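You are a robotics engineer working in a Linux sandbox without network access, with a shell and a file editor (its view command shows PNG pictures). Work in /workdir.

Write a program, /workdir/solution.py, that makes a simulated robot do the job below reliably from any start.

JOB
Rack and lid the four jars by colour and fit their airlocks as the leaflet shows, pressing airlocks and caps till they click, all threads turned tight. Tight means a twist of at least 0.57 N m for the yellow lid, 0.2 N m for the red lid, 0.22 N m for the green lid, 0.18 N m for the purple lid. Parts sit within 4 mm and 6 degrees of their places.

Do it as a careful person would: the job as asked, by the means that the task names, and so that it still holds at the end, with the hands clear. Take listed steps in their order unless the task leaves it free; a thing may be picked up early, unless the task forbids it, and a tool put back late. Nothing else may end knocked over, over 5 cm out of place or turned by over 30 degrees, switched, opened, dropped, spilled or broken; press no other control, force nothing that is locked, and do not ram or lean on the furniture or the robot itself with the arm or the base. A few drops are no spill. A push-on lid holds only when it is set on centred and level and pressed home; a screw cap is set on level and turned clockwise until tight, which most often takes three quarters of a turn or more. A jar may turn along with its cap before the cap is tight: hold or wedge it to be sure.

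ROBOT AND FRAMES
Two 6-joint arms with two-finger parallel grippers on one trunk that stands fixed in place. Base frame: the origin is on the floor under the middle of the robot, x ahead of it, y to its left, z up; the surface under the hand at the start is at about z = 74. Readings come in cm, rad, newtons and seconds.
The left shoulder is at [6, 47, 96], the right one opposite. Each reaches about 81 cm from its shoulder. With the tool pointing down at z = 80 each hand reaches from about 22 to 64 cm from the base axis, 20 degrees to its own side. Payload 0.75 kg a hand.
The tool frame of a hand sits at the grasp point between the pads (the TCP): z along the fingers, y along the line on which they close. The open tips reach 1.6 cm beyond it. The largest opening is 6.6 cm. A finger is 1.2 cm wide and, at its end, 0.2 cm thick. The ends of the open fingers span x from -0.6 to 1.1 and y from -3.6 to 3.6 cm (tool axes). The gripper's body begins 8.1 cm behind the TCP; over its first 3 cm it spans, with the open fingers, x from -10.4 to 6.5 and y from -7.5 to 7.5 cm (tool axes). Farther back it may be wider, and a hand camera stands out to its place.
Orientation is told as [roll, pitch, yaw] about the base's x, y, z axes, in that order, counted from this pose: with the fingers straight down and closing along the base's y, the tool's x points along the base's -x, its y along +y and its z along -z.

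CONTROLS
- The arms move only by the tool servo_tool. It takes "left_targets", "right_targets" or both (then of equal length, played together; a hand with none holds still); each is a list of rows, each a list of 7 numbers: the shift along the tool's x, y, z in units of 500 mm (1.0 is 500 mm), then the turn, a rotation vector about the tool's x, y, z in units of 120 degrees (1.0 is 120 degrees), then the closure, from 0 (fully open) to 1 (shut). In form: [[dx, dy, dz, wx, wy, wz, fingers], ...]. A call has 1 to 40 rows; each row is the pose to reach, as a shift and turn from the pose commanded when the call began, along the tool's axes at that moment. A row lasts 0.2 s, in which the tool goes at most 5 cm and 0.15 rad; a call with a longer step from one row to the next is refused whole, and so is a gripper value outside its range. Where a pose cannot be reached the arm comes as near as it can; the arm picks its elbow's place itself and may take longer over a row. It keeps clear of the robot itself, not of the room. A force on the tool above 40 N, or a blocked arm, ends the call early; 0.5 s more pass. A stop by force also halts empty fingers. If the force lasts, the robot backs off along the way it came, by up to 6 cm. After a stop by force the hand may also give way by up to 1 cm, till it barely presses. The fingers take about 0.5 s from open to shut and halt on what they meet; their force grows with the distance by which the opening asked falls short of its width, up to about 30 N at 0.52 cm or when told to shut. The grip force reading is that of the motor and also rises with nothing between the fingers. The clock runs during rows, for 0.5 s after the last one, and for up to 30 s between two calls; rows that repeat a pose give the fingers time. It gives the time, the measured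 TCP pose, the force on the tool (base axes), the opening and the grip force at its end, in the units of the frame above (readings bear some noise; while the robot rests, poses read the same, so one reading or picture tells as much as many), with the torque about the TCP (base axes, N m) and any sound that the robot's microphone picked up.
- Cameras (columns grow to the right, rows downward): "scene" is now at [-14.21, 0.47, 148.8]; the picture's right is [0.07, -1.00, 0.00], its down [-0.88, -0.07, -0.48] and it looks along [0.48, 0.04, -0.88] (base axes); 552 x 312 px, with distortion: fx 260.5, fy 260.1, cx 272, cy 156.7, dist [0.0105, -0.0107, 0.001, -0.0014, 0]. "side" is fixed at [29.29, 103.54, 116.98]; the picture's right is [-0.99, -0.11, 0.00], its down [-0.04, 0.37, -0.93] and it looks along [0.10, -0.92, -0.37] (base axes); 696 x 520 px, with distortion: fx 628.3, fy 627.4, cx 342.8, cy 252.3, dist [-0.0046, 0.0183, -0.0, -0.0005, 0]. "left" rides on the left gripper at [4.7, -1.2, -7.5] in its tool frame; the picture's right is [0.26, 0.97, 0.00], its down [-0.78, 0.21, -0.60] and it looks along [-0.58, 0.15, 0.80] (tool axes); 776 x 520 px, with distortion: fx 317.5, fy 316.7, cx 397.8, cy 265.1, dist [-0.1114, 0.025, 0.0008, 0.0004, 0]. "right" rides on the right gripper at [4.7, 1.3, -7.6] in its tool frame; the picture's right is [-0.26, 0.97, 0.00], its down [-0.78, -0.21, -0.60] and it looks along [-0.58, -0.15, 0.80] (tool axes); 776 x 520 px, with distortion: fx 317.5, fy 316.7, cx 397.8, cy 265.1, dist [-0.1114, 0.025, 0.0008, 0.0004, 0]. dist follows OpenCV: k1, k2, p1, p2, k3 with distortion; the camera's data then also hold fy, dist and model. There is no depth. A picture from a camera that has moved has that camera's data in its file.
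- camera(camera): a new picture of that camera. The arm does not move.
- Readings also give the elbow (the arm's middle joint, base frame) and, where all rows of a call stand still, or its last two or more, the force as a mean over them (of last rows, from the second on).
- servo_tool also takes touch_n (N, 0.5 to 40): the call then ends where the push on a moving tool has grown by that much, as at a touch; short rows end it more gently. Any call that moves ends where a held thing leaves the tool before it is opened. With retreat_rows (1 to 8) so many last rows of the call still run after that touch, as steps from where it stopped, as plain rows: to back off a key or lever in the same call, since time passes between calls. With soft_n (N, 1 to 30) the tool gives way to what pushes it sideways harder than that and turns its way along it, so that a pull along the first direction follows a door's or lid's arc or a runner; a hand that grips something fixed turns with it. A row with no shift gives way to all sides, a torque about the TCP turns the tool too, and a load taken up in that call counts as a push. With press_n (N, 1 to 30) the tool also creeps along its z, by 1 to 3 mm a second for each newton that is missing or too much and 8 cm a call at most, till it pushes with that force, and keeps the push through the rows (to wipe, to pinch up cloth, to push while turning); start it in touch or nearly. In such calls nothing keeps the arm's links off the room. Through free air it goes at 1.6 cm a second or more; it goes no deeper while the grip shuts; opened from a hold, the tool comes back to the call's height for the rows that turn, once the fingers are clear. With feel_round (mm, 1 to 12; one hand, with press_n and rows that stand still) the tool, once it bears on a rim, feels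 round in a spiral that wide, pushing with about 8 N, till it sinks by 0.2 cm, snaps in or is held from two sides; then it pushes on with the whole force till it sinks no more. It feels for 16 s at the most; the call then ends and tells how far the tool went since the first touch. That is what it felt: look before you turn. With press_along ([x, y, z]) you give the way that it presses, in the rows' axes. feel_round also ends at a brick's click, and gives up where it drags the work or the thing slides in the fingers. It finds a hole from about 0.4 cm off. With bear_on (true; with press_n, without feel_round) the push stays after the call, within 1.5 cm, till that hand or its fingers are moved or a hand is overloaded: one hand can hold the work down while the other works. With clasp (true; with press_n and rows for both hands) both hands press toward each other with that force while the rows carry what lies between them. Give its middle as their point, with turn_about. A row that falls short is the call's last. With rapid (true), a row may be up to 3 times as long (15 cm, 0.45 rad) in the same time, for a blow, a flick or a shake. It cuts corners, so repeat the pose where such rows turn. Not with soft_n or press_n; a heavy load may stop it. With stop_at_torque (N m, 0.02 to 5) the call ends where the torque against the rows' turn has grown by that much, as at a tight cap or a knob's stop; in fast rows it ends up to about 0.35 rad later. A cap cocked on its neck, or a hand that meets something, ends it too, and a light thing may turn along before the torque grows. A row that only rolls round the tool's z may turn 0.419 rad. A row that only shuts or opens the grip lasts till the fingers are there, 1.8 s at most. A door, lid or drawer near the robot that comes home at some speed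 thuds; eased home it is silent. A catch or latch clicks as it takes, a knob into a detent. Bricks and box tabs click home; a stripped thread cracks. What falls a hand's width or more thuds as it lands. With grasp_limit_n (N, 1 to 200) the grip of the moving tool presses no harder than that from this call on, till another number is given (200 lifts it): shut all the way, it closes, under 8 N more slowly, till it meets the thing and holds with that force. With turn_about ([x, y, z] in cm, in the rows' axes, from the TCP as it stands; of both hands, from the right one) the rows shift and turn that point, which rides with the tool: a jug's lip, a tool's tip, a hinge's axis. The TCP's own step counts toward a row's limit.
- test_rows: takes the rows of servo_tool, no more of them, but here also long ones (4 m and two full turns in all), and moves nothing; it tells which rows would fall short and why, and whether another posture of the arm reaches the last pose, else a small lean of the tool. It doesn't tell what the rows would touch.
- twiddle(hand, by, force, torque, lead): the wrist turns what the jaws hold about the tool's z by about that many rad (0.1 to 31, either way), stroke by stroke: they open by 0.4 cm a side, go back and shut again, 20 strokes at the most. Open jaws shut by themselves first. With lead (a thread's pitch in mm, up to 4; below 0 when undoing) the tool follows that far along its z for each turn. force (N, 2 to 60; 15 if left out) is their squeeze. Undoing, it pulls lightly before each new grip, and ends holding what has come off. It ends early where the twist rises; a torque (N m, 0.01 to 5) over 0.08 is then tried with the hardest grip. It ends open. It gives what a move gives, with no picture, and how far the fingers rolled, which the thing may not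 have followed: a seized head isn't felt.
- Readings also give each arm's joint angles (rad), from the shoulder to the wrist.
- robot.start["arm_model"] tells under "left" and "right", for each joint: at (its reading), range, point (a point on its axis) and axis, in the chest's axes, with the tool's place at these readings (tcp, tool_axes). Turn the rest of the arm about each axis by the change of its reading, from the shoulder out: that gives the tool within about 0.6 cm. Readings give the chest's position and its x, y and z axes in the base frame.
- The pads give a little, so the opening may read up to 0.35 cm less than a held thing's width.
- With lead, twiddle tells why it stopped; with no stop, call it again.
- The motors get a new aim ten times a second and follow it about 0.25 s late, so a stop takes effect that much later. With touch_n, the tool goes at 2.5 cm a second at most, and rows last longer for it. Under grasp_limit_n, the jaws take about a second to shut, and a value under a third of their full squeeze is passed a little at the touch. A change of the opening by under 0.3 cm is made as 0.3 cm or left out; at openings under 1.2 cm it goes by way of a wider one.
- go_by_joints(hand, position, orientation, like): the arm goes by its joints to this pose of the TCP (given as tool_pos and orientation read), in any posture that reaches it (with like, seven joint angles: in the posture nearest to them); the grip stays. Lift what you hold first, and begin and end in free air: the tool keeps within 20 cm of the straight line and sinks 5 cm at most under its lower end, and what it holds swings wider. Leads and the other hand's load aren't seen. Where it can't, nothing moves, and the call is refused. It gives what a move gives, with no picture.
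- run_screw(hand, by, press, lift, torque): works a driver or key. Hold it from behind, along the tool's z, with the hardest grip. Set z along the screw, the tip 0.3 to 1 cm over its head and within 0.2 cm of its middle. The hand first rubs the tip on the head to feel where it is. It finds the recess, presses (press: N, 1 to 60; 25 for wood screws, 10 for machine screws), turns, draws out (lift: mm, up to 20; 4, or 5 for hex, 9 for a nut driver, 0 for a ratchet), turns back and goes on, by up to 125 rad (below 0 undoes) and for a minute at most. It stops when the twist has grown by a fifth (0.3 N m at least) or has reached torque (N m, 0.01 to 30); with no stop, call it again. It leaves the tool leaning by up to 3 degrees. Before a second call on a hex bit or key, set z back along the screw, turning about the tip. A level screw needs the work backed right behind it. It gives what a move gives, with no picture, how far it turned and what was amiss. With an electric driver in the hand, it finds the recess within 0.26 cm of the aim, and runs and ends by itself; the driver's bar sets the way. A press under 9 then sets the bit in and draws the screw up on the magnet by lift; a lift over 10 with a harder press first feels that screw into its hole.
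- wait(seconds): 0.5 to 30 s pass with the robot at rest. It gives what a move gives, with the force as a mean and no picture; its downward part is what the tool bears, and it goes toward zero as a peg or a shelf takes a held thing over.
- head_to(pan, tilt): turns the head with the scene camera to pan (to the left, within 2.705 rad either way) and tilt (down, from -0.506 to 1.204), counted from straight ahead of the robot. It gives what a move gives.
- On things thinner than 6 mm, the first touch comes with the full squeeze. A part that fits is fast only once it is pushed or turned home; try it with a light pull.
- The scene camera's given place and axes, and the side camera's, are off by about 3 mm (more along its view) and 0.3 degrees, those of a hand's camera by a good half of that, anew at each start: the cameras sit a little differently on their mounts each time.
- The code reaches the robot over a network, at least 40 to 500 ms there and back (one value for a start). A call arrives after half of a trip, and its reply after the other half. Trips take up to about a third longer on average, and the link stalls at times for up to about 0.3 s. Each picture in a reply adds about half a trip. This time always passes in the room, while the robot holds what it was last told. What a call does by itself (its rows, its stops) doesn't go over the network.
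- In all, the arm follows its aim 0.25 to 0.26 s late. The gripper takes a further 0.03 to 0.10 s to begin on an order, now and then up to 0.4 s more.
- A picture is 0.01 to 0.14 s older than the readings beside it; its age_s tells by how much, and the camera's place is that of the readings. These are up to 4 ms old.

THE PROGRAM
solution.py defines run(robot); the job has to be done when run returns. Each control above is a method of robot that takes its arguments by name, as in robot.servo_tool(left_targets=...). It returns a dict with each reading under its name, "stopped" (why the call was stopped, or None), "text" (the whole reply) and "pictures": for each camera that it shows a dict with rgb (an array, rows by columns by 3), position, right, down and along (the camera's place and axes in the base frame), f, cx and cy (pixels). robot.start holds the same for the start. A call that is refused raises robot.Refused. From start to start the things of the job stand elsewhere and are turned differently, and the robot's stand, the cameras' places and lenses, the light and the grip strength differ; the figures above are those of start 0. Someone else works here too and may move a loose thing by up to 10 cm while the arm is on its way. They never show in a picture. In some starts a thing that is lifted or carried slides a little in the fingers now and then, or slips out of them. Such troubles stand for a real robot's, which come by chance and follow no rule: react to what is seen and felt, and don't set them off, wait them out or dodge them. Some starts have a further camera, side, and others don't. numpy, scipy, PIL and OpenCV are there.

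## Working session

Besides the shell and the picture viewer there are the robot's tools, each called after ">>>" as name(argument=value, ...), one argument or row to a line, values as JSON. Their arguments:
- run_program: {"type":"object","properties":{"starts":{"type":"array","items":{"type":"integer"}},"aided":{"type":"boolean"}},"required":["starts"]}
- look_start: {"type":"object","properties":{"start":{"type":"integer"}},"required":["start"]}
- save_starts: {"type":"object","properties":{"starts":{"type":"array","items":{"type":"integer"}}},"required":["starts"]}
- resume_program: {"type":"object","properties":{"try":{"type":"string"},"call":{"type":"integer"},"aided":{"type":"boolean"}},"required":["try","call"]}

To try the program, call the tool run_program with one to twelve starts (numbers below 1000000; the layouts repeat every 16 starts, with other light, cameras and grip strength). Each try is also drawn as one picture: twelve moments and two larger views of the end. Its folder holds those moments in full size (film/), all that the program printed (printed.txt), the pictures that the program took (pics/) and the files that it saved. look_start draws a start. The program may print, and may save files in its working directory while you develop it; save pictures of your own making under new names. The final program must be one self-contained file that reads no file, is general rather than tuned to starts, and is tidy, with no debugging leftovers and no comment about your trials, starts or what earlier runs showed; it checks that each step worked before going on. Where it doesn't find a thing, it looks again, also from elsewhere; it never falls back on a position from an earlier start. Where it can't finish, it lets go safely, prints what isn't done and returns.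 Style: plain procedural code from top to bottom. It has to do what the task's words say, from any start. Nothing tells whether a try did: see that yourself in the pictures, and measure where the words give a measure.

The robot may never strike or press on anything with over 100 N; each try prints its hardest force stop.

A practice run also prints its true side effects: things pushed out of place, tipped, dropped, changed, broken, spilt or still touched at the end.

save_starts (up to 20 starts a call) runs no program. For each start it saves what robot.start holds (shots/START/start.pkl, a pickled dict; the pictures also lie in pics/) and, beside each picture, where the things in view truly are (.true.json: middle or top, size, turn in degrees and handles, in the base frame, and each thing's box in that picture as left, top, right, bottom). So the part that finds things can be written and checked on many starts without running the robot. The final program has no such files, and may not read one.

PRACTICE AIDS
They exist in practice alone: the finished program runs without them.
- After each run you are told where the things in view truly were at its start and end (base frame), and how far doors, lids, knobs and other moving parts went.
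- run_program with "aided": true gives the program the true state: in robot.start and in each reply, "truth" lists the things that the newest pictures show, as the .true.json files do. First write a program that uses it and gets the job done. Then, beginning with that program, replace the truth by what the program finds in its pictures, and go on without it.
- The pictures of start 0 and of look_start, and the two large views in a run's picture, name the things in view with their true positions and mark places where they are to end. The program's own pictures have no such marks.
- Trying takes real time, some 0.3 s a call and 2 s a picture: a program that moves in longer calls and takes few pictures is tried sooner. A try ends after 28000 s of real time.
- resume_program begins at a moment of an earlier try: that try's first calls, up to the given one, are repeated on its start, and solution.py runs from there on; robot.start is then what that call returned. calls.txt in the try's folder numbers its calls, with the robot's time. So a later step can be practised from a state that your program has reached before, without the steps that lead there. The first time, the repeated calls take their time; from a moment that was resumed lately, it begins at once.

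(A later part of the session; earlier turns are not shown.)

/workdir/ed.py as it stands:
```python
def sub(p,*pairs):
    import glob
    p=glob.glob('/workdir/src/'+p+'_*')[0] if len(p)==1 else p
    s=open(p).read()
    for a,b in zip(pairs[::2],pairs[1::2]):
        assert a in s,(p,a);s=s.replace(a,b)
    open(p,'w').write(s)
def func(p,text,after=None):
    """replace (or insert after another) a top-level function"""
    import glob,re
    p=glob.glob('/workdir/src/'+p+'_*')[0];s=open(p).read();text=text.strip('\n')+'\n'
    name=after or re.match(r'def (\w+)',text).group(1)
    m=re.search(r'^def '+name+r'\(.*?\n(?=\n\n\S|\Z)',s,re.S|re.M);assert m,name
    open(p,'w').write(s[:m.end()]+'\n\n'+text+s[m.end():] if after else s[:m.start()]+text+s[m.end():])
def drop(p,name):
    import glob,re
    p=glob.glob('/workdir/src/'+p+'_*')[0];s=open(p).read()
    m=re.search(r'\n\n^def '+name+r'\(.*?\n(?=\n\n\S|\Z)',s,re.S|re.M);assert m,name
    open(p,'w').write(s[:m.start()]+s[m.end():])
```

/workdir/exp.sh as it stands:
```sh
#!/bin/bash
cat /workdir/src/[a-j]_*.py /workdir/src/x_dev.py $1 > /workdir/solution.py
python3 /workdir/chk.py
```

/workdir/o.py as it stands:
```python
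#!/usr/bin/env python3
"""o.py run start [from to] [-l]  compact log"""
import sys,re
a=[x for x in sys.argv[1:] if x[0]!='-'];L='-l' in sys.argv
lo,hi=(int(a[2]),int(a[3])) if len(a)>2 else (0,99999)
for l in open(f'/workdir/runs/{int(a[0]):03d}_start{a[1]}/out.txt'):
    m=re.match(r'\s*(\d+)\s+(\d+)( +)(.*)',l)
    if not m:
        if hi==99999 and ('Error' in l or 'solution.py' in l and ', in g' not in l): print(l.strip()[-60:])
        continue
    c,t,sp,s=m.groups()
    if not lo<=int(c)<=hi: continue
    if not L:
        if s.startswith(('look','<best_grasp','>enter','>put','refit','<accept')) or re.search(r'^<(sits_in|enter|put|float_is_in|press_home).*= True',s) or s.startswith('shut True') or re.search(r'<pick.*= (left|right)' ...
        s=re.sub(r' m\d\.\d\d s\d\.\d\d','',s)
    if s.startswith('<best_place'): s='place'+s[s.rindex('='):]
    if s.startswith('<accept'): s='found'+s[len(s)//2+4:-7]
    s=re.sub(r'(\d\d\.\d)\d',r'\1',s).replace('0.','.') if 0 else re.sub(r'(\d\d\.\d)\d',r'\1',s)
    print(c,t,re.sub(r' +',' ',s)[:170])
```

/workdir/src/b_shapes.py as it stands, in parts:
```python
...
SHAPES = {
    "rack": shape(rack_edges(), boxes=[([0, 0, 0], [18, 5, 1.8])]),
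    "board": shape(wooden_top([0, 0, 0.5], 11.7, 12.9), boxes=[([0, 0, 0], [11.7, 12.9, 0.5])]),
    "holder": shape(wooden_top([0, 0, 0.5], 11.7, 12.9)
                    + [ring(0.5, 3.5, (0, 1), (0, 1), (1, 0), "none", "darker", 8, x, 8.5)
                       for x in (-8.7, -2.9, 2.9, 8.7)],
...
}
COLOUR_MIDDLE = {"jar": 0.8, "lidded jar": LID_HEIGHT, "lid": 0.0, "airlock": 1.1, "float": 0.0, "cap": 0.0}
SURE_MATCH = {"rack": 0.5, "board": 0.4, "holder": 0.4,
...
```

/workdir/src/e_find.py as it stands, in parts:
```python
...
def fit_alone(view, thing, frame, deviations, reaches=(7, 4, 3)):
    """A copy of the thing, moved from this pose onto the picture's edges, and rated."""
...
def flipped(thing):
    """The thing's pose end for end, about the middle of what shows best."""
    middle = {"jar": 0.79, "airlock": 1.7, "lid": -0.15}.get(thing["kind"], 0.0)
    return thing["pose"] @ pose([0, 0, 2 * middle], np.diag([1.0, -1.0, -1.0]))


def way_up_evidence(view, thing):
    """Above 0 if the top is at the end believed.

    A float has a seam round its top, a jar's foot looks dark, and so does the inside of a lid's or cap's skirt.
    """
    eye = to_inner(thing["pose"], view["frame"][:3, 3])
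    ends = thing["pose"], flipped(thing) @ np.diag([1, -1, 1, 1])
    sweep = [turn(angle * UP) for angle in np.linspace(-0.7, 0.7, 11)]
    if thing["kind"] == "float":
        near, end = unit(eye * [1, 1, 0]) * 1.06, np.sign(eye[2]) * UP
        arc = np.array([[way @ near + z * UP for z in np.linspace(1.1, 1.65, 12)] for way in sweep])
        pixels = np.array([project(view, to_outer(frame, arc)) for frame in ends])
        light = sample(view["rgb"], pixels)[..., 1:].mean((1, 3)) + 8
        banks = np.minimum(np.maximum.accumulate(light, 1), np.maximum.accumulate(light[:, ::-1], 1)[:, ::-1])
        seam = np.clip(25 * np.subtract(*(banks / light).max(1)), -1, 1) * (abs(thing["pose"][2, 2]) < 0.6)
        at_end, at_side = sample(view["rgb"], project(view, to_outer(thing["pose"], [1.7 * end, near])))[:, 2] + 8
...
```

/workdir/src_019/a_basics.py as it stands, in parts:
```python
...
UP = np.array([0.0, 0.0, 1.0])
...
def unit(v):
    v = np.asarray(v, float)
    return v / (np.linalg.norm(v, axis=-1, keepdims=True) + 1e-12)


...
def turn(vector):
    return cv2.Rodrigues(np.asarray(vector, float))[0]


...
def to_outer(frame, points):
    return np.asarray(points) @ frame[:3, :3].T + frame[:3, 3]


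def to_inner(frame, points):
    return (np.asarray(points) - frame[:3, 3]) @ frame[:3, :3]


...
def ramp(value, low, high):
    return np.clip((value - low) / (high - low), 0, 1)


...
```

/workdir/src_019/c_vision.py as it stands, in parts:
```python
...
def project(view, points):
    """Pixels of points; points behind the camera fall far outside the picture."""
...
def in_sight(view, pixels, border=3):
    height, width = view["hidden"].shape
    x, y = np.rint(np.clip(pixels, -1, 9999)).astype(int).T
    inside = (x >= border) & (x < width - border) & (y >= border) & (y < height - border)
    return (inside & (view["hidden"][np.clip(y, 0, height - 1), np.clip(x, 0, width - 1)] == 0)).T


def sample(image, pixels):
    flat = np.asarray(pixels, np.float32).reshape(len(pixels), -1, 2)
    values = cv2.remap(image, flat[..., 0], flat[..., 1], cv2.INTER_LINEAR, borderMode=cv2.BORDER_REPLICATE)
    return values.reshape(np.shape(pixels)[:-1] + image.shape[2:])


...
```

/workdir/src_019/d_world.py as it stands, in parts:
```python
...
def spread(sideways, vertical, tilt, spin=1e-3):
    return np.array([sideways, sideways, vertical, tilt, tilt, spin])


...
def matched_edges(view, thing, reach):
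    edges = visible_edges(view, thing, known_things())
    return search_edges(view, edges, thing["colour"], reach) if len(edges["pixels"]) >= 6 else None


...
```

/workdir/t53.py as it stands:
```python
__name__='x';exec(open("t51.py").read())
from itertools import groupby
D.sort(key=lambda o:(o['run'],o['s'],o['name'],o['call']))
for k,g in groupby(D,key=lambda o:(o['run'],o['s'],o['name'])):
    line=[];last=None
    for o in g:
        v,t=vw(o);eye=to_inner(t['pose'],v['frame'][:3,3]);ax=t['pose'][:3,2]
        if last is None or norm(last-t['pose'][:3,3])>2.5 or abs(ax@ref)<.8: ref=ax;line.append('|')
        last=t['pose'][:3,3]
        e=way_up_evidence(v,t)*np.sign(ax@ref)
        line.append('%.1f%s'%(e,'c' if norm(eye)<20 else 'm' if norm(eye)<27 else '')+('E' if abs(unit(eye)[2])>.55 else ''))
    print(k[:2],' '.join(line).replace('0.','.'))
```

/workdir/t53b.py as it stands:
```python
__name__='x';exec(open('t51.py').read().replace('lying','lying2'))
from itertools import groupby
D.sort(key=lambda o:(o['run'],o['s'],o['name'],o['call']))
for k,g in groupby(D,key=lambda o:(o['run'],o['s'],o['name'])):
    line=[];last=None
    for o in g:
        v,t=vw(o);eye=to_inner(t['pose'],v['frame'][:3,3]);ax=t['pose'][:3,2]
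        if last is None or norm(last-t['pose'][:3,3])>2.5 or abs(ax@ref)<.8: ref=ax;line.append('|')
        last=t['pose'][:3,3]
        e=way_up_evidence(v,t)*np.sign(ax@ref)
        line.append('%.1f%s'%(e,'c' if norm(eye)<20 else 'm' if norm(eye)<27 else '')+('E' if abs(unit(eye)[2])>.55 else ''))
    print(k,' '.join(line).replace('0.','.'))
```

```bash
cd /workdir && cat > /tmp/e2.py <<'EOF'
from ed import *
func('e','''
def arc_pixels(view, frame, points):
    """Pixels of points, given in a part's frame, as they sweep a way round its axis."""
    return project(view, to_outer(frame, [points @ turn(angle * UP) for angle in np.linspace(-0.7, 0.7, 11)]))


def float_evidence(view, thing, eye):
    """A float has a seam round its top, and its open end looks darker than its closed one."""
    near, end, upright = unit(eye * [1, 1, 0]) * 1.06, np.sign(eye[2]) * UP, abs(thing["pose"][2, 2])
    heights = np.outer(np.linspace(1.1, 1.65, 12), UP)
    pixels = np.array([arc_pixels(view, thing["pose"], near + sign * heights) for sign in (1, -1)])
    light = sample(view["rgb"], pixels)[..., 1:].mean((1, 3)) + 8
    banks = np.minimum(np.maximum.accumulate(light, 1), np.maximum.accumulate(light[:, ::-1], 1)[:, ::-1])
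    seam = np.clip(25 * np.subtract(*(banks / light).max(1)), -1, 1) * (upright < 0.6)
    at_end, at_side = sample(view["rgb"], project(view, to_outer(thing["pose"], [1.7 * end, near])))[:, 2] + 8
    closed = np.clip(1.5 * np.log(at_end / at_side / (0.3 + 0.7 * upright)), -0.6, 0.6) * (0.5 + 0.5 * upright)
    return in_sight(view, pixels).all() * (seam + end[2] * closed * ramp(unit(eye - 1.7 * end) @ end, 0.35, 0.55))


def jar_evidence(view, thing, eye):
    """A jar's foot looks dark, and its rim shows at the other end; both tell most from the side."""
    upper, heights = unit((unit(eye) + thing["pose"][2, :3]) * [1, 1, 0]) * 2.7, np.linspace(5.6, 6.5, 10)
    pixels = np.array([arc_pixels(view, thing["pose"], upper + np.outer(0.79 + sign * heights, UP))
                       for sign in (-1, 1)])
    foot, beyond_mouth = np.median(sample(view["rgb"], pixels).mean(-1).min(-1), 1) + 8
    dark_foot = in_sight(view, pixels).all() * np.clip(1.5 * np.log(beyond_mouth / foot), -1, 1)
    rim = np.clip(3 * np.subtract(*(fit["match"] for fit in fits_both_ways(view, thing))), -0.6, 0.6)
    return (dark_foot + rim) * (1 - 0.7 * ramp(abs(unit(eye)[2]), 0.5, 0.75))


def airlock_evidence(view, thing):
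    """An airlock's stem shows at its foot."""
    stems = []
    for fit in fits_both_ways(view, thing):
        edges = matched_edges(view, fit, 4)
        scores = edges["score"][edges["number"] == STEM_EDGE].max(1) if edges else []
        stems.append((np.sum(scores) + 0.8) / (len(scores) + 2))
    return np.clip(2.2 * (stems[0] - stems[1]), -1, 1)


def skirt_evidence(view, thing, eye):
    """The inside of a lid's or cap's skirt is darker than its rim."""
    radius, low, high = SHAPES[thing["kind"]]["drums"][0]
    far, level = -unit(eye * [1, 1, 0]), (high if eye[2] > 0 else low) * UP
    pixels = arc_pixels(view, thing["pose"], np.outer(radius - np.linspace(0.75, 0.08, 12), far) + level)
    light = np.log(sample(view["rgb"], pixels).mean(-1) + 8)
    rim_step = np.median((light[:, 4:] - light[:, :-4]).max(1))
    closed = np.clip(2 - rim_step / (0.14 if thing["kind"] == "lid" else 0.085), -2, 2)
    return in_sight(view, pixels).all() * np.sign(eye[2]) * closed * ramp(abs(unit(eye)[2]), 0.3, 0.55)
''',after='flipped')
func('e','''
def fits_both_ways(view, thing):
    return [fit_alone(view, thing, frame, spread(0.2, 0.2, 0.05, 0.05), (4, 3))
            for frame in (thing["pose"], flipped(thing))]
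''',after='flipped')
func('e','''
def way_up_evidence(view, thing):
    """Above 0 if the part's top is at the end believed."""
    if thing["kind"] == "airlock":
        return airlock_evidence(view, thing)
    judge = {"float": float_evidence, "jar": jar_evidence}.get(thing["kind"], skirt_evidence)
    return judge(view, thing, to_inner(thing["pose"], view["frame"][:3, 3]))
''')
sub('b','COLOUR_MIDDLE = {','STEM_EDGE = 102\nCOLOUR_MIDDLE = {')
EOF
PYTHONPATH=/workdir python3 /tmp/e2.py; ./exp.sh; OMP_NUM_THREADS=1 python3 t53.py | tail -5;  OMP_NUM_THREADS=1 python3 t53b.py | grep -E "jar|-\.[3-9]|-1"; ./o.py 19 208 425 480 -l | cut -c1-170
```

```text
unused: [] 2322 lines; long: []
(19, 214) | 1.0 -.0 -.0 .1 .0 .0 .0 -.0 .0 .3 1.0m .0m 1.1m .0m 1.0c 1.0c 1.0c 1.0c 1.0c | .5c .5c 1.0c
(19, 215) | .2 -.5m -.5mE -.0m -.0m -.9mE -1.0c -1.0c | 1.0c 1.0c 1.0c
(19, 219) | -.0 -.5 -1.0 -1.0 -1.0 -1.0 -1.0 -.0 -1.0 -.0 -.0 .0E
(19, 220) | .9E 1.3mE 1.3cE 1.3cE 1.3mE 1.3mE 1.3mE 1.2E .0mE .9c 1.0cE | 1.1c 1.0c 1.0c
(19, 222) | .0 -.0E -.4E -.4E -.0c -.0c -.0c -.0m -1.0c -1.0c -1.0c -1.0c -1.0c | -1.0c -.8c -1.0c | 1.3cE 1.0c 1.0c | 1.0c 1.0c 1.0c
(16, 113, 'purple jar') | 1.1E .4E .4E .7E .1E .2E .2mE -.1cE -.1cE -.1cE 1.6c 1.6c | 1.6c .7c 1.3c .5c -.2cE -.0cE
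(16, 114, 'airlock 2') | .7 .7 .1c .9mE .0c .7c | -.0c -1.0c -1.0cE .2E -.5c -.8c | .8c .5c 1.0c 1.0c 1.0c 1.0c 1.0c | 1.0c 1.0c 1.0c
(16, 117, 'green jar') | 1.6 .1cE -.1cE
(16, 119, 'red jar') | .2E .2E .3mE .2mE .1E .3E .3E .3E .1cE -.1cE | .0cE .3c .7c
(16, 120, 'red jar') | .2E .2E .3E .2mE .1E .1cE -.2cE | -.3cE .1cE -.1cE
(16, 124, 'airlock 1') | -1.0 | 1.0 1.0 1.0E 1.0E 1.0E .7E 1.0 1.0m 1.0cE 1.0c
(16, 124, 'airlock 4') | -.8 | 1.0m 1.0mE | -1.0cE -1.0cE -.1mE -.2cE -.1cE -.9c -.8c -.9c -.7c | .8c .8c 1.0c 1.0c 1.0c
(16, 124, 'green jar') | .1E .7mE .3m 1.6m .0m 1.6c 1.6c 1.6c 1.0c .6c
(16, 124, 'yellow jar') | 1.3 .1cE -.1cE
(19, 208, 'purple jar') | .6m .6m -.3mE .7m 1.4m 1.4c .9c
(19, 213, 'green jar') | 1.6 1.2E .1cE -.5cE
(19, 215, 'red jar') | .2E .2E .3mE .3mE .1E .1E .3E .3E .3E .1cE -.1cE | .1cE .5c 1.2c
(19, 218, 'airlock 2') | -.9E | .9 1.0 .9m -.2E -.2 .2 -.2 | -1.0c -.3cE -1.0cE | 1.0m 1.0mE 1.0c 1.0c | 1.0c 1.0c 1.0c
(19, 219, 'red jar') | 1.3 .3E .2E .1E .2E .1E .4c .5c | .3c -.3c .4c
(19, 220, 'airlock 1') | -1.0 | 1.0 1.0 1.0E 1.0E 1.0E .7E 1.0 .8c 1.0c 1.0c
(19, 220, 'airlock 4') | -.8 | 1.0m 1.0m 1.0c 1.0c 1.0c
(19, 220, 'green jar') | .1E .8mE -.0m 1.6m .6m .9c -.4c
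(19, 222, 'purple jar') | 1.2E .3E 1.6c 1.4c | 1.5c 1.2c 1.4c
433 920 look r purple lid(33.3,-1.51,85.9) t0 m0.79 s1.00 rack m0.63
433 920 <sits_in purple lid(33.3,-1.51,85.9) t0 m0.79 s1.00 @purple jar(33.4,-1.52,86.2) t0 1.00 0.55 = True
437 929 shut True 5.19 33.3
441 940 >tighten_with_both_hands right purple jar(33.2,-1.62,80.5) t1 m0.05 s0.27 err(-0.25,-0.01,0.01) T0 purple lid(33.2,-1.59,85.7) t1 m0.79 s1.00
444 948 refit m0.01 (0.03,-0.58,-0.67) purple jar(37.0,-0.24,95.4) t36 m0.85 s0.39 err(-0.05,-0.54,-0.77) T35
444 948 look r purple jar(37.0,-0.24,95.4) t36 m0.85 s0.39 err(-0.05,-0.54,-0.77) T35 rack m0.81 in(0.81,0.02,6.35)
446 954 refit m0.47 (0.07,0.62,0.36) purple jar(37.0,0.32,96.2) t34 m0.89 s0.58 err(-0.14,0.01,0.02) T35
446 954 look l purple jar(37.0,0.32,96.2) t34 m0.89 s0.58 err(-0.14,0.01,0.02) T35 rack m0.12 in(0.03,-0.06,6.15)
448 958 look l purple jar(37.0,0.35,96.2) t35 m0.88 s0.57 err(-0.11,0.03,-0.04) T35 rack m0.00 in(-0.00,-0.07,6.15)
451 965 <twist_felt right = 0.21
452 966 <twist_felt right = 0.29
453 968 <twist_felt right = 0.26
454 970 <twist_felt right = 0.31
455 971 <twist_felt right = 0.30
456 973 <twist_felt right = 0.36
457 974 <twist_felt right = 0.28
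458 976 <twist_felt right = 0.42
459 977 <twist_felt right = 0.55
460 978 <twist_tight right 0.18 = True
463 982 look l purple jar(37.0,0.35,96.5) t36 m0.85 s0.58 err(-0.07,0.03,-0.09) T34 rack m0.00 in(-0.00,-0.10,6.20)
464 988 place= 3.24 @rack(33.2,-1.36,80.5) t0 (32.9,-1.64,86.7)
464 988 >put right purple jar(37.0,0.36,96.6) t36 m0.85 s0.58 err(-0.10,0.04,-0.09) T34 @rack(33.2,-1.36,80.5) t0 (32.9,-1.64,86.7) True
467 995 refit m0.14 (0.90,-0.00,-0.33) purple jar(34.0,-1.64,85.4) t4 m0.77 s0.44 err(0.79,-0.02,-0.41) T2
467 995 look r purple jar(34.0,-1.64,85.4) t4 m0.77 s0.44 err(0.79,-0.02,-0.41) T2 rack m0.53 in(0.81,0.02,6.56)
467 995 >enter right purple jar(34.0,-1.64,85.4) t4 m0.77 s0.44 err(0.79,-0.02,-0.41) T2 @rack(33.2,-1.36,80.5) t0
469 998 look r purple jar(33.4,-1.31,84.6) t0 m0.77 s0.44 err(0.88,0.02,-0.34) T3 rack m0.52 in(0.81,0.02,6.54)
471 1001 look r purple jar(33.3,-1.43,83.5) t0 m0.77 s0.44 err(0.80,0.00,-0.35) T4 rack m0.54 in(0.82,0.02,6.53)
474 1006 look r purple jar(33.7,-1.32,82.4) t1 m0.75 s0.42 err(0.86,0.01,-0.30) T3 rack m0.51 in(0.82,0.02,6.52)
477 1010 look r purple jar(33.3,-1.43,83.8) t1 m0.77 s0.44 err(0.88,-0.08,-0.30) T4 rack m0.58 in(0.83,0.03,6.49)
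479 1013 look r purple jar(33.2,-1.37,83.5) t0 m0.79 s0.44 err(0.82,-0.03,-0.29) T4 rack m0.58 in(0.83,0.04,6.47)
```

```bash
cd /workdir && grep -h "refit" runs/01[569]_start*/out.txt | wc -l; for d in runs/01[69]_start*; do grep "refit" $d/out.txt | sed "s|^|${d#runs/0} |; s/_start/ /; s/  */ /g" ; done | grep -v -E "(board|holder|rack)\(" | cut -c1-150
```

```text
214
16 112 437 784 refit m0.08 (-0.06,-0.62,-0.51) purple jar(36.98,-0.24,95.33) t35 m0.92 s0.36 err(-0.21,-0.54,-0.60) T33
16 112 441 792 refit m0.51 (0.05,0.57,0.18) purple jar(37.06,0.37,95.99) t32 m0.90 s0.57 err(-0.14,0.06,-0.04) T33
16 112 592 1041 refit m0.50 (0.01,-0.04,-0.12) cap 1(27.19,-31.69,75.47) t26 m0.96 s0.40
16 113 25 49 refit m0.54 (-0.20,-0.11,0.11) green lid(35.48,26.81,76.01) t10 m0.75 s0.22 err(-0.21,-0.16,0.10) T0
16 113 104 175 refit m0.44 (0.04,0.08,0.43) purple jar(65.52,37.32,76.65) t92 m0.81 s0.59 err(-0.08,0.11,-0.06) T90
16 113 197 330 refit m0.36 (-0.55,-0.20,0.08) purple jar(48.32,-0.48,79.73) t86 m0.48 s0.79 err(-0.45,-0.20,0.11) T90
16 113 200 339 refit m0.30 (-0.01,-1.29,-0.47) purple jar(42.58,-52.24,81.68) t14 m0.57 s0.86 err(-0.09,-0.76,-0.13) T8
16 113 202 343 refit m0.48 (0.04,-0.06,0.10) purple jar(43.12,-51.09,81.90) t9 m0.67 s0.75 err(-0.54,-0.22,-0.21) T9
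16 113 219 366 refit m0.53 (-0.14,0.17,-0.03) float 2(46.76,-35.79,76.79) t5 m0.94 s0.54 err(-0.01,0.18,0.08) T0
16 113 522 880 refit m0.07 (0.25,-0.74,-0.08) green jar(32.67,-3.55,85.61) t4 m0.37 s0.89 err(0.23,-0.70,-0.10) T1
16 113 695 1166 refit m0.49 (0.17,0.05,0.23) airlock 3(56.61,-34.45,77.15) t86 m0.61 s0.66
16 113 907 1500 refit m0.70 (0.06,0.08,-0.18) cap 1(32.92,-2.28,94.76) t12 m0.85 s0.80 err(-0.02,-0.05,-0.07) T13
16 114 217 338 refit m0.16 (0.21,-0.06,-0.65) red lid(33.24,11.58,88.84) t1 m0.82 s0.91 err(-0.08,-0.02,0.01) T2
16 114 489 833 refit m0.15 (0.10,0.08,0.25) airlock 4(61.40,-35.15,76.99) t92 m0.88 s0.23
16 114 513 872 refit m0.49 (1.38,0.32,-1.36) airlock 4(62.82,-34.85,75.61) t101 m0.69 s0.66
16 114 540 914 refit m0.09 (-1.01,-0.19,0.68) airlock 4(61.74,-35.06,76.30) t93 m0.83 s0.68
16 114 564 955 refit m0.33 (-0.06,-0.05,0.11) cap 3(37.15,-38.72,75.37) t22 m1.00 s0.54
16 114 570 962 refit m0.47 (-0.60,-0.54,0.27) airlock 2(61.26,-28.19,77.14) t86 m0.61 s0.53
16 114 602 1023 refit m0.05 (0.60,0.65,-0.75) airlock 2(61.86,-27.55,76.39) t91 m0.56 s0.71
16 114 604 1025 refit m0.60 (-0.01,0.05,0.02) float 3(56.19,-39.64,75.86) t1 m0.68 s0.64 err(0.07,0.06,0.13) T0
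16 114 672 1131 refit m0.61 (0.80,-1.46,-0.26) float 3(57.13,-41.17,75.58) t4 m0.74 s0.86 err(0.98,-1.42,-0.15) T0
16 116 25 56 refit m0.61 (-0.15,-0.11,0.09) green lid(35.60,27.33,76.02) t6 m0.78 s0.23 err(-0.15,-0.03,0.11) T0
16 116 163 305 refit m0.02 (0.04,-0.18,-0.82) purple lid(32.45,-12.00,89.18) t6 m0.88 s0.78
16 117 161 279 refit m0.39 (-0.05,-0.20,-0.65) green jar(41.53,68.95,79.87) t84 m0.54 s0.81 err(-0.19,-0.71,-0.44) T91
16 117 312 558 refit m0.17 (-0.13,0.50,-0.38) yellow jar(36.44,0.10,96.14) t38 m0.85 s0.42 err(-0.32,0.58,-0.28) T34
16 117 314 563 refit m0.49 (0.01,-0.78,0.37) yellow jar(36.70,-0.60,96.58) t34 m0.89 s0.58 err(-0.16,-0.01,-0.04) T34
16 117 479 901 refit m0.00 (-0.14,0.66,-0.40) purple jar(36.80,0.19,95.43) t35 m0.80 s0.39 err(-0.25,0.77,-0.49) T34
16 117 826 1519 refit m0.66 (0.14,-0.09,0.21) cap 3(39.28,-20.06,79.41) t2 m0.80 s0.69
16 118 603 992 refit m0.46 (-0.13,0.31,0.29) airlock 4(61.45,-50.77,75.70) t90 m0.65 s0.98
16 118 747 1216 refit m0.69 (-0.18,-0.03,0.59) cap 4(34.13,-48.24,75.76) t8 m0.90 s0.64
16 118 775 1259 refit m0.52 (-0.63,-0.03,0.39) float 3(32.18,-15.59,95.04) t0 m0.98 s0.66 err(-0.18,0.04,0.01) T1
16 118 801 1304 refit m0.66 (-0.11,-0.22,0.17) cap 4(32.33,11.04,96.64) t4 m0.76 s0.69
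16 119 48 93 refit m0.38 (-0.11,0.08,0.12) cap 1(32.24,-37.24,75.60) t26 m0.93 s0.68
16 119 83 153 refit m0.50 (0.15,0.04,0.16) red jar(67.03,40.80,77.15) t92 m0.71 s0.40 err(-0.71,0.11,0.34) T90
16 119 314 534 refit m0.10 (-0.03,0.64,-0.44) yellow jar(37.03,0.18,95.92) t36 m0.93 s0.39 err(-0.12,0.74,-0.50) T33
16 119 316 539 refit m0.50 (0.09,-0.88,0.40) yellow jar(37.14,-0.70,96.44) t34 m0.95 s0.58 err(-0.01,-0.10,0.02) T33
16 119 615 1080 refit m0.62 (-0.28,0.47,-0.11) float 4(60.16,-30.63,75.06) t97 m0.95 s0.46 err(-0.10,0.72,-0.06) T90
16 119 713 1241 refit m0.64 (0.08,-0.07,-0.24) float 4(60.50,-31.06,75.06) t90 m0.93 s1.00 err(0.29,0.17,-0.06) T90
16 120 57 112 refit m0.19 (0.10,-0.34,-0.07) purple jar(53.01,51.86,80.45) t0 m0.68 s1.00 err(-0.10,-0.05,-0.05) T0
16 120 59 113 refit m0.31 (-0.18,-0.03,0.26) red jar(66.88,52.36,77.22) t100 m0.56 s0.69 err(-1.13,-0.15,0.42) T90
16 120 66 127 refit m0.43 (0.06,-0.03,-0.25) purple jar(33.13,-1.57,85.29) t0 m0.64 s0.77 err(-0.01,0.01,0.09) T0
16 120 81 146 refit m0.46 (0.10,-0.16,0.03) red jar(66.96,52.19,77.30) t92 m0.67 s0.46 err(-1.09,-0.34,0.50) T90
16 120 216 336 refit m0.62 (-0.21,-0.56,-0.33) green lid(36.18,36.79,75.58) t4 m0.69 s0.46 err(-0.27,-0.52,-0.33) T0
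16 120 338 546 refit m0.00 (-0.04,0.44,-0.56) yellow jar(36.92,0.23,95.87) t35 m0.99 s0.36 err(-0.29,0.63,-0.64) T34
16 120 342 553 refit m0.49 (0.04,-0.48,0.17) yellow jar(37.18,-0.48,96.59) t34 m0.95 s0.57 err(-0.13,-0.06,0.08) T34
16 120 512 876 refit m0.00 (-0.11,-0.63,-0.46) purple jar(37.05,-0.29,95.24) t34 m0.91 s0.33 err(-0.08,-0.67,-0.47) T33
16 120 516 883 refit m0.50 (0.06,0.68,0.17) purple jar(37.14,0.44,95.80) t32 m0.91 s0.57 err(0.00,0.05,-0.01) T33
16 120 607 1024 refit m0.38 (0.01,0.03,-0.27) airlock 1(32.49,16.64,93.64) t2 m0.82 s0.67 err(-0.07,-0.04,0.02) T1
16 120 689 1148 refit m0.51 (0.48,-0.31,0.83) cap 1(35.10,-34.27,75.53) t20 m0.84 s0.86
16 120 720 1204 refit m0.35 (-0.36,0.09,-0.27) cap 1(34.73,-34.13,75.18) t20 m0.97 s0.78
16 120 823 1370 refit m0.62 (0.26,0.18,-0.23) cap 1(34.83,-33.65,75.07) t22 m0.87 s0.40
16 121 14 30 refit m0.31 (-0.49,0.20,-0.24) float 4(54.94,-26.17,74.77) t130 m0.93 s1.00 err(0.42,0.44,-0.93) T0
16 121 57 115 refit m0.47 (-0.05,-0.17,-0.11) green jar(40.04,41.84,80.30) t4 m0.64 s0.41 err(-0.12,-0.20,-0.20) T0
16 121 378 683 refit m0.20 (-0.13,0.66,-0.45) green jar(37.15,0.03,95.17) t36 m0.96 s0.36 err(-0.13,0.68,-0.55) T32
16 121 380 689 refit m0.49 (0.06,-0.70,0.29) green jar(37.17,-0.53,95.73) t32 m0.78 s0.59 err(-0.10,0.12,0.00) T32
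16 121 520 944 refit m0.51 (-0.05,-0.11,0.91) float 4(54.84,-26.17,75.51) t102 m0.73 s1.00 err(0.42,0.41,-0.22) T0
16 121 522 946 refit m0.56 (-0.01,-0.10,0.07) float 4(54.79,-26.28,75.68) t97 m0.67 s1.00 err(0.36,0.30,-0.05) T0
16 121 528 958 refit m0.41 (0.08,0.01,-0.27) airlock 3(33.41,12.65,93.52) t2 m0.65 s0.72 err(-0.05,-0.00,-0.01) T1
16 121 546 990 refit m0.20 (-0.42,0.03,0.26) airlock 4(51.88,-35.62,76.74) t90 m0.57 s1.00
16 121 581 1049 refit m0.14 (0.52,-0.36,-1.71) airlock 2(44.98,-29.75,79.07) t59 m0.68 s0.62
16 121 790 1395 refit m0.64 (-0.05,-0.03,0.22) cap 2(33.57,-5.24,94.97) t22 m0.87 s0.74
16 124 921 1454 refit m0.12 (-0.60,0.40,0.07) cap 4(32.01,15.37,96.78) t16 m0.80 s0.76
16 124 931 1468 refit m0.03 (-0.07,0.34,-0.59) cap 4(32.61,15.24,93.87) t2 m0.86 s0.71
16 124 936 1472 refit m0.64 (-0.59,-1.10,0.32) cap 4(32.21,14.14,95.12) t26 m0.86 s0.76
16 124 963 1508 refit m0.59 (1.00,0.62,-0.42) cap 4(33.95,15.68,94.76) t21 m0.79 s0.79
16 124 1101 1720 refit m0.61 (0.21,-0.30,0.43) cap 4(46.02,-52.03,74.46) t3 m0.92 s1.00
16 124 1641 2469 refit m0.21 (0.09,0.26,-0.51) cap 4(33.42,-11.98,94.19) t16 m0.89 s0.75
16 124 1650 2480 refit m0.31 (0.65,0.23,-0.76) cap 4(33.48,-11.35,94.06) t19 m0.89 s0.82
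16 125 519 1010 refit m0.16 (-0.09,0.00,-0.32) airlock 2(33.61,5.20,93.04) t2 m0.62 s0.73 err(-0.13,0.01,-0.08) T3
16 125 836 1572 refit m0.68 (0.07,0.05,-0.18) cap 3(33.93,-3.51,94.59) t11 m0.85 s0.77
19 208 444 948 refit m0.01 (0.03,-0.58,-0.67) purple jar(37.02,-0.24,95.45) t36 m0.85 s0.39 err(-0.05,-0.54,-0.77) T35
19 208 446 954 refit m0.47 (0.07,0.62,0.36) purple jar(37.03,0.32,96.24) t34 m0.89 s0.58 err(-0.14,0.01,0.02) T35
19 208 467 995 refit m0.14 (0.90,-0.00,-0.33) purple jar(34.07,-1.64,85.41) t4 m0.77 s0.44 err(0.79,-0.02,-0.41) T2
19 208 614 1240 refit m0.65 (0.42,-0.74,0.48) cap 1(27.88,-31.68,75.87) t28 m0.83 s1.00
19 208 622 1260 refit m0.26 (-0.04,0.60,-0.13) cap 1(27.84,-31.08,75.75) t15 m0.75 s1.00
19 208 628 1269 refit m0.52 (0.26,-0.07,0.32) cap 1(28.09,-31.17,76.05) t17 m0.78 s0.37
19 208 815 1640 refit m0.53 (-0.28,-0.19,-1.01) float 3(42.61,-28.88,75.73) t4 m0.89 s1.00 err(-0.26,-0.09,-1.01) T0
19 208 817 1646 refit m0.14 (0.31,0.17,1.13) float 3(42.92,-28.71,76.86) t1 m0.99 s1.00 err(0.04,0.08,0.12) T0
19 208 819 1651 refit m0.55 (-0.30,-0.19,-1.05) float 3(42.62,-28.89,75.79) t4 m0.91 s1.00 err(-0.27,-0.09,-0.95) T0
19 208 826 1662 refit m0.66 (0.02,0.02,0.49) float 3(42.81,-28.72,80.72) t5 m1.00 s0.56 err(-0.08,0.08,0.07) T1
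19 208 1077 2157 refit m0.77 (0.09,0.08,-0.19) cap 1(33.62,-0.99,94.56) t12 m0.86 s0.71
19 210 537 1141 refit m0.21 (1.35,0.09,-1.08) airlock 1(64.60,-23.34,74.83) t98 m0.63 s0.67
19 210 539 1144 refit m0.45 (0.10,-0.59,-0.04) airlock 1(64.68,-23.85,74.96) t98 m0.60 s0.62 err(2.43,0.17,-1.67) T90
19 210 575 1209 refit m0.02 (-1.12,0.93,-0.80) airlock 1(63.51,-22.85,74.23) t111 m0.70 s0.58 err(1.26,1.16,-2.41) T90
19 210 577 1212 refit m0.19 (-1.02,-0.96,2.19) airlock 1(62.48,-23.81,76.41) t91 m0.87 s0.49 err(0.23,0.20,-0.22) T90
19 210 899 1838 refit m0.85 (0.09,0.07,-0.13) cap 4(32.64,-5.51,96.55) t4 m0.95 s0.70 err(-0.05,0.05,-0.08) T3
19 211 37 77 refit m0.53 (-0.02,0.17,0.68) cap 1(30.73,-25.50,75.37) t30 m0.77 s1.00 err(0.02,0.39,0.07) T25
19 211 575 1015 refit m0.64 (-0.02,-0.09,0.26) cap 3(38.86,-34.55,75.73) t1 m0.95 s0.56
19 211 578 1023 refit m0.61 (0.23,-0.17,-0.09) float 4(52.76,-45.66,75.02) t75 m0.74 s0.41 err(0.31,-0.08,-0.10) T89
19 211 578 1023 refit m0.25 (-0.23,0.06,-0.11) cap 1(30.63,-25.41,75.19) t25 m0.96 s1.00 err(-0.02,0.57,-0.13) T26
19 211 580 1026 refit m0.66 (0.19,-0.36,0.20) cap 2(33.61,-43.88,75.39) t25 m0.99 s0.37
19 211 679 1190 refit m0.19 (-0.42,0.55,0.65) float 4(52.17,-45.20,75.93) t74 m0.74 s1.00 err(-0.30,0.34,0.81) T89
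19 211 681 1193 refit m0.35 (0.92,-0.52,-1.59) float 4(53.09,-45.71,74.33) t90 m0.93 s1.00 err(0.62,-0.18,-0.79) T89
19 211 702 1227 refit m0.43 (-0.11,0.52,0.41) cap 3(38.81,-33.85,76.11) t2 m0.97 s0.30
19 211 745 1292 refit m0.66 (0.99,1.54,-1.07) float 4(34.22,-10.53,95.79) t7 m0.80 s0.40 err(1.05,1.63,-1.04) T177
19 211 747 1295 refit m0.11 (-0.61,0.84,0.08) cap 4(38.34,-21.98,75.79) t1 m0.94 s0.96 err(-0.03,0.09,0.16) T0
19 211 756 1306 refit m0.55 (-1.07,-0.83,0.73) float 4(32.41,-13.49,96.80) t13 m0.96 s0.46 err(0.42,0.28,-0.53) T173
19 211 758 1308 refit m0.51 (-0.37,-0.26,0.40) float 4(33.02,-12.52,96.03) t4 m0.69 s0.54 err(0.14,0.15,0.00) T174
19 211 766 1320 refit m0.75 (0.37,0.50,-0.08) float 4(33.69,-11.87,96.42) t24 m0.85 s0.61 err(0.51,0.62,-0.11) T178
19 211 786 1349 refit m0.50 (-0.35,-0.54,0.11) float 4(32.93,-12.97,96.30) t17 m0.66 s0.62 err(0.17,0.25,-0.03) T161
19 211 844 1434 refit m0.21 (0.01,0.48,-0.19) float 4(45.81,-5.31,79.08) t174 m0.91 s0.34 err(0.01,0.92,-0.05) T180
19 211 847 1444 refit m0.77 (0.02,0.06,0.71) float 4(42.85,-51.08,78.46) t98 m0.99 s0.52 err(-0.06,0.06,-0.07) T96
19 211 893 1519 refit m0.18 (-0.50,-0.82,-0.11) cap 4(37.85,-22.74,75.71) t1 m0.94 s0.78 err(0.12,0.12,0.08) T0
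19 211 1074 1865 refit m0.82 (0.28,0.17,-0.14) cap 2(33.78,14.82,96.85) t4 m0.95 s0.67
19 211 1220 2106 refit m0.73 (0.05,0.05,-0.13) cap 4(33.70,-2.99,94.87) t12 m0.87 s0.77 err(0.02,0.03,-0.07) T13
19 212 564 958 refit m0.58 (-0.78,0.49,-0.31) cap 2(30.83,-36.06,75.03) t24 m0.98 s0.61
19 212 571 967 refit m0.60 (-0.07,-0.02,0.07) cap 2(30.76,-36.12,75.07) t24 m0.96 s0.31
19 212 770 1266 refit m0.79 (-0.16,-0.30,0.17) cap 3(32.91,15.01,95.59) t3 m0.90 s0.66
19 212 793 1304 refit m0.82 (0.08,0.08,-0.12) cap 1(33.21,6.68,95.98) t3 m0.89 s0.71 err(-0.05,0.08,-0.16) T2
19 213 144 248 refit m0.05 (-0.05,-1.21,-0.57) green jar(41.93,68.86,79.67) t76 m0.50 s0.72 err(-0.19,-1.39,-0.44) T90
19 213 147 257 refit m0.36 (-0.14,-0.24,0.66) green jar(50.21,25.32,82.75) t6 m0.79 s0.86 err(-0.31,-0.32,-0.76) T14
19 213 297 516 refit m0.04 (-0.03,0.51,-0.54) yellow jar(36.94,0.12,95.77) t36 m0.93 s0.39 err(-0.04,0.61,-0.55) T34
19 213 299 522 refit m0.53 (0.03,-0.73,0.30) yellow jar(36.98,-0.50,96.37) t34 m0.87 s0.58 err(-0.02,0.10,-0.05) T34
19 213 806 1413 refit m0.81 (0.18,-0.02,-0.17) cap 4(33.57,22.18,96.14) t4 m0.92 s0.59 err(-0.01,-0.06,-0.19) T2
19 213 831 1455 refit m0.65 (0.15,-0.10,0.22) cap 3(39.76,-19.41,79.74) t3 m0.73 s0.66
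19 214 12 26 refit m0.60 (-0.32,0.08,-0.73) float 2(30.29,-36.62,74.63) t98 m0.98 s1.00 err(-0.27,0.17,-0.47) T89
19 214 160 276 refit m0.09 (0.07,-0.13,-0.60) purple lid(32.96,-16.48,89.18) t4 m0.89 s0.81
19 214 162 278 refit m0.18 (-0.04,0.05,-0.22) purple lid(32.72,-15.94,87.43) t5 m0.85 s0.85
19 214 499 915 refit m0.58 (-0.26,-0.25,0.28) airlock 2(32.72,10.00,94.13) t3 m0.67 s0.74 err(0.03,0.00,-0.10) T3
19 214 558 1014 refit m0.45 (0.21,0.02,-0.24) airlock 4(32.58,-7.39,93.43) t2 m0.84 s0.75
19 214 803 1423 refit m0.76 (0.05,0.06,-0.13) cap 3(32.50,-7.15,95.80) t3 m0.89 s0.78
19 215 25 53 refit m0.58 (-0.17,-0.14,0.07) green lid(35.49,27.09,76.00) t10 m0.78 s0.24 err(-0.13,-0.04,0.10) T0
19 215 56 112 refit m0.46 (-0.27,-0.00,0.18) red jar(65.67,40.58,77.18) t100 m0.53 s0.68 err(-0.90,-0.15,0.37) T90
19 215 80 151 refit m0.47 (0.23,0.02,0.08) red jar(65.99,40.56,77.20) t92 m0.68 s0.56 err(-0.58,-0.15,0.39) T90
19 215 143 241 refit m0.51 (-0.30,-0.74,0.14) green lid(35.34,26.46,76.06) t15 m0.68 s0.23 err(-0.20,-0.81,0.14) T0
19 215 564 990 refit m0.63 (-0.21,-0.13,0.27) airlock 1(32.74,14.80,92.64) t4 m0.73 s0.67 err(-0.04,0.07,-0.09) T3
19 215 756 1304 refit m0.44 (-1.05,0.19,-0.44) cap 2(29.85,-37.12,75.09) t19 m0.95 s1.00
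19 217 170 263 refit m0.14 (-0.03,-0.07,-0.35) purple lid(33.18,-5.24,87.78) t11 m0.85 s0.85
19 217 656 1081 refit m0.69 (0.02,0.04,-0.02) float 2(32.83,21.41,96.52) t1 m0.75 s0.68 err(-0.09,-0.03,-0.00) T1
19 217 658 1083 refit m0.72 (0.05,0.06,-0.04) float 2(32.70,21.56,95.48) t2 m0.94 s0.62 err(-0.03,-0.08,-0.04) T1
19 217 762 1232 refit m0.20 (-0.22,-0.33,-0.27) cap 4(32.93,21.33,95.92) t3 m0.87 s0.75
19 217 785 1266 refit m0.74 (0.11,-0.07,0.19) cap 3(26.98,-27.28,79.83) t2 m0.87 s0.62 err(0.25,-0.01,0.10) T0
19 217 844 1360 refit m0.75 (0.08,0.06,-0.18) cap 1(33.09,-5.03,94.54) t12 m0.90 s0.75 err(0.04,0.06,-0.09) T13
19 218 50 102 refit m0.40 (-0.37,0.38,-0.64) airlock 2(43.48,-27.40,76.04) t71 m0.54 s0.26
19 218 80 152 refit m0.31 (0.39,0.35,0.44) airlock 2(43.89,-27.06,76.51) t78 m0.63 s0.46
19 218 429 764 refit m0.12 (0.09,-0.08,0.10) airlock 2(43.96,-27.05,76.62) t75 m0.56 s0.19
19 218 477 862 refit m0.54 (0.05,-0.83,-0.64) float 3(32.67,-16.12,76.03) t24 m0.96 s0.29 err(-0.02,-0.94,-0.71) T0
19 218 561 999 refit m0.21 (0.04,0.27,1.25) float 4(44.08,-36.82,76.52) t2 m0.76 s1.00 err(-0.06,0.22,-0.23) T0
19 219 490 829 refit m0.02 (-0.03,-0.64,-0.59) purple jar(36.86,-0.02,95.23) t35 m0.73 s0.47 err(-0.09,-0.40,-0.68) T32
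19 219 492 835 refit m0.64 (-0.01,0.24,0.23) purple jar(36.89,0.36,96.00) t33 m0.90 s0.58 err(-0.05,-0.04,-0.02) T32
19 219 539 901 refit m0.14 (0.08,0.03,-0.81) airlock 1(33.41,3.66,92.85) t1 m0.74 s0.73 err(-0.06,-0.05,-0.06) T1
19 219 1096 1704 refit m0.64 (-0.56,-1.15,-0.65) float 3(24.35,-30.60,74.41) t99 m0.81 s0.67 err(-0.48,-1.21,-0.69) T90
19 220 12 25 refit m0.15 (0.10,-1.27,-0.27) cap 1(39.36,-22.75,76.29) t2 m0.89 s0.49 err(-0.29,-0.37,0.69) T0
19 220 123 207 refit m0.51 (-0.04,0.17,0.08) green jar(42.28,54.79,76.82) t90 m0.71 s0.78 err(0.09,-0.20,0.01) T90
19 220 510 877 refit m0.16 (-0.18,-0.12,0.04) airlock 2(53.23,-28.37,80.01) t1 m0.51 s0.38 err(-0.15,-0.01,0.16) T0
19 220 588 1002 refit m0.15 (0.26,-0.86,-0.23) cap 4(36.89,-43.86,75.69) t22 m0.97 s0.33
19 220 789 1285 refit m0.84 (0.22,0.16,-0.12) cap 4(34.15,14.14,96.35) t3 m0.97 s0.70
19 222 217 392 refit m0.48 (0.31,-0.29,-0.31) airlock 1(53.34,-33.84,79.62) t7 m0.77 s0.72 err(0.23,-0.27,-0.19) T0
19 222 497 938 refit m0.69 (-0.04,-0.21,-0.06) cap 3(34.49,-45.35,75.70) t14 m0.74 s0.27
19 222 553 1038 refit m0.62 (-0.26,-0.22,0.26) airlock 2(32.28,10.36,93.66) t2 m0.70 s0.69 err(-0.08,-0.03,-0.07) T2
19 222 833 1512 refit m0.79 (0.53,-0.38,-0.75) float 4(33.38,-16.75,96.19) t167 m0.95 s0.80 err(0.43,-0.39,-0.95) T180
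19 222 836 1522 refit m0.14 (-0.22,0.34,0.74) float 4(45.94,0.42,78.68) t83 m0.69 s0.39 err(-0.01,1.38,0.44) T76
19 222 838 1525 refit m0.67 (0.17,-0.70,-0.32) float 4(45.99,-0.74,76.03) t78 m0.90 s0.38 err(0.04,0.72,-0.12) T83
19 222 845 1541 refit m0.34 (-0.05,-0.50,0.01) float 4(45.34,-0.73,74.94) t90 m0.93 s1.00 err(-0.14,-0.00,-0.20) T90
19 222 854 1554 refit m0.67 (0.02,0.14,0.17) float 4(45.32,-0.86,78.99) t95 m0.78 s0.67 err(-0.06,-0.14,0.14) T90
19 222 898 1634 refit m0.75 (0.07,0.26,0.19) cap 4(37.33,-33.43,79.83) t3 m0.85 s0.71 err(-0.01,0.19,0.19) T0
19 222 956 1738 refit m0.79 (0.07,0.07,-0.18) cap 2(32.86,-6.84,94.45) t12 m0.94 s0.70
```

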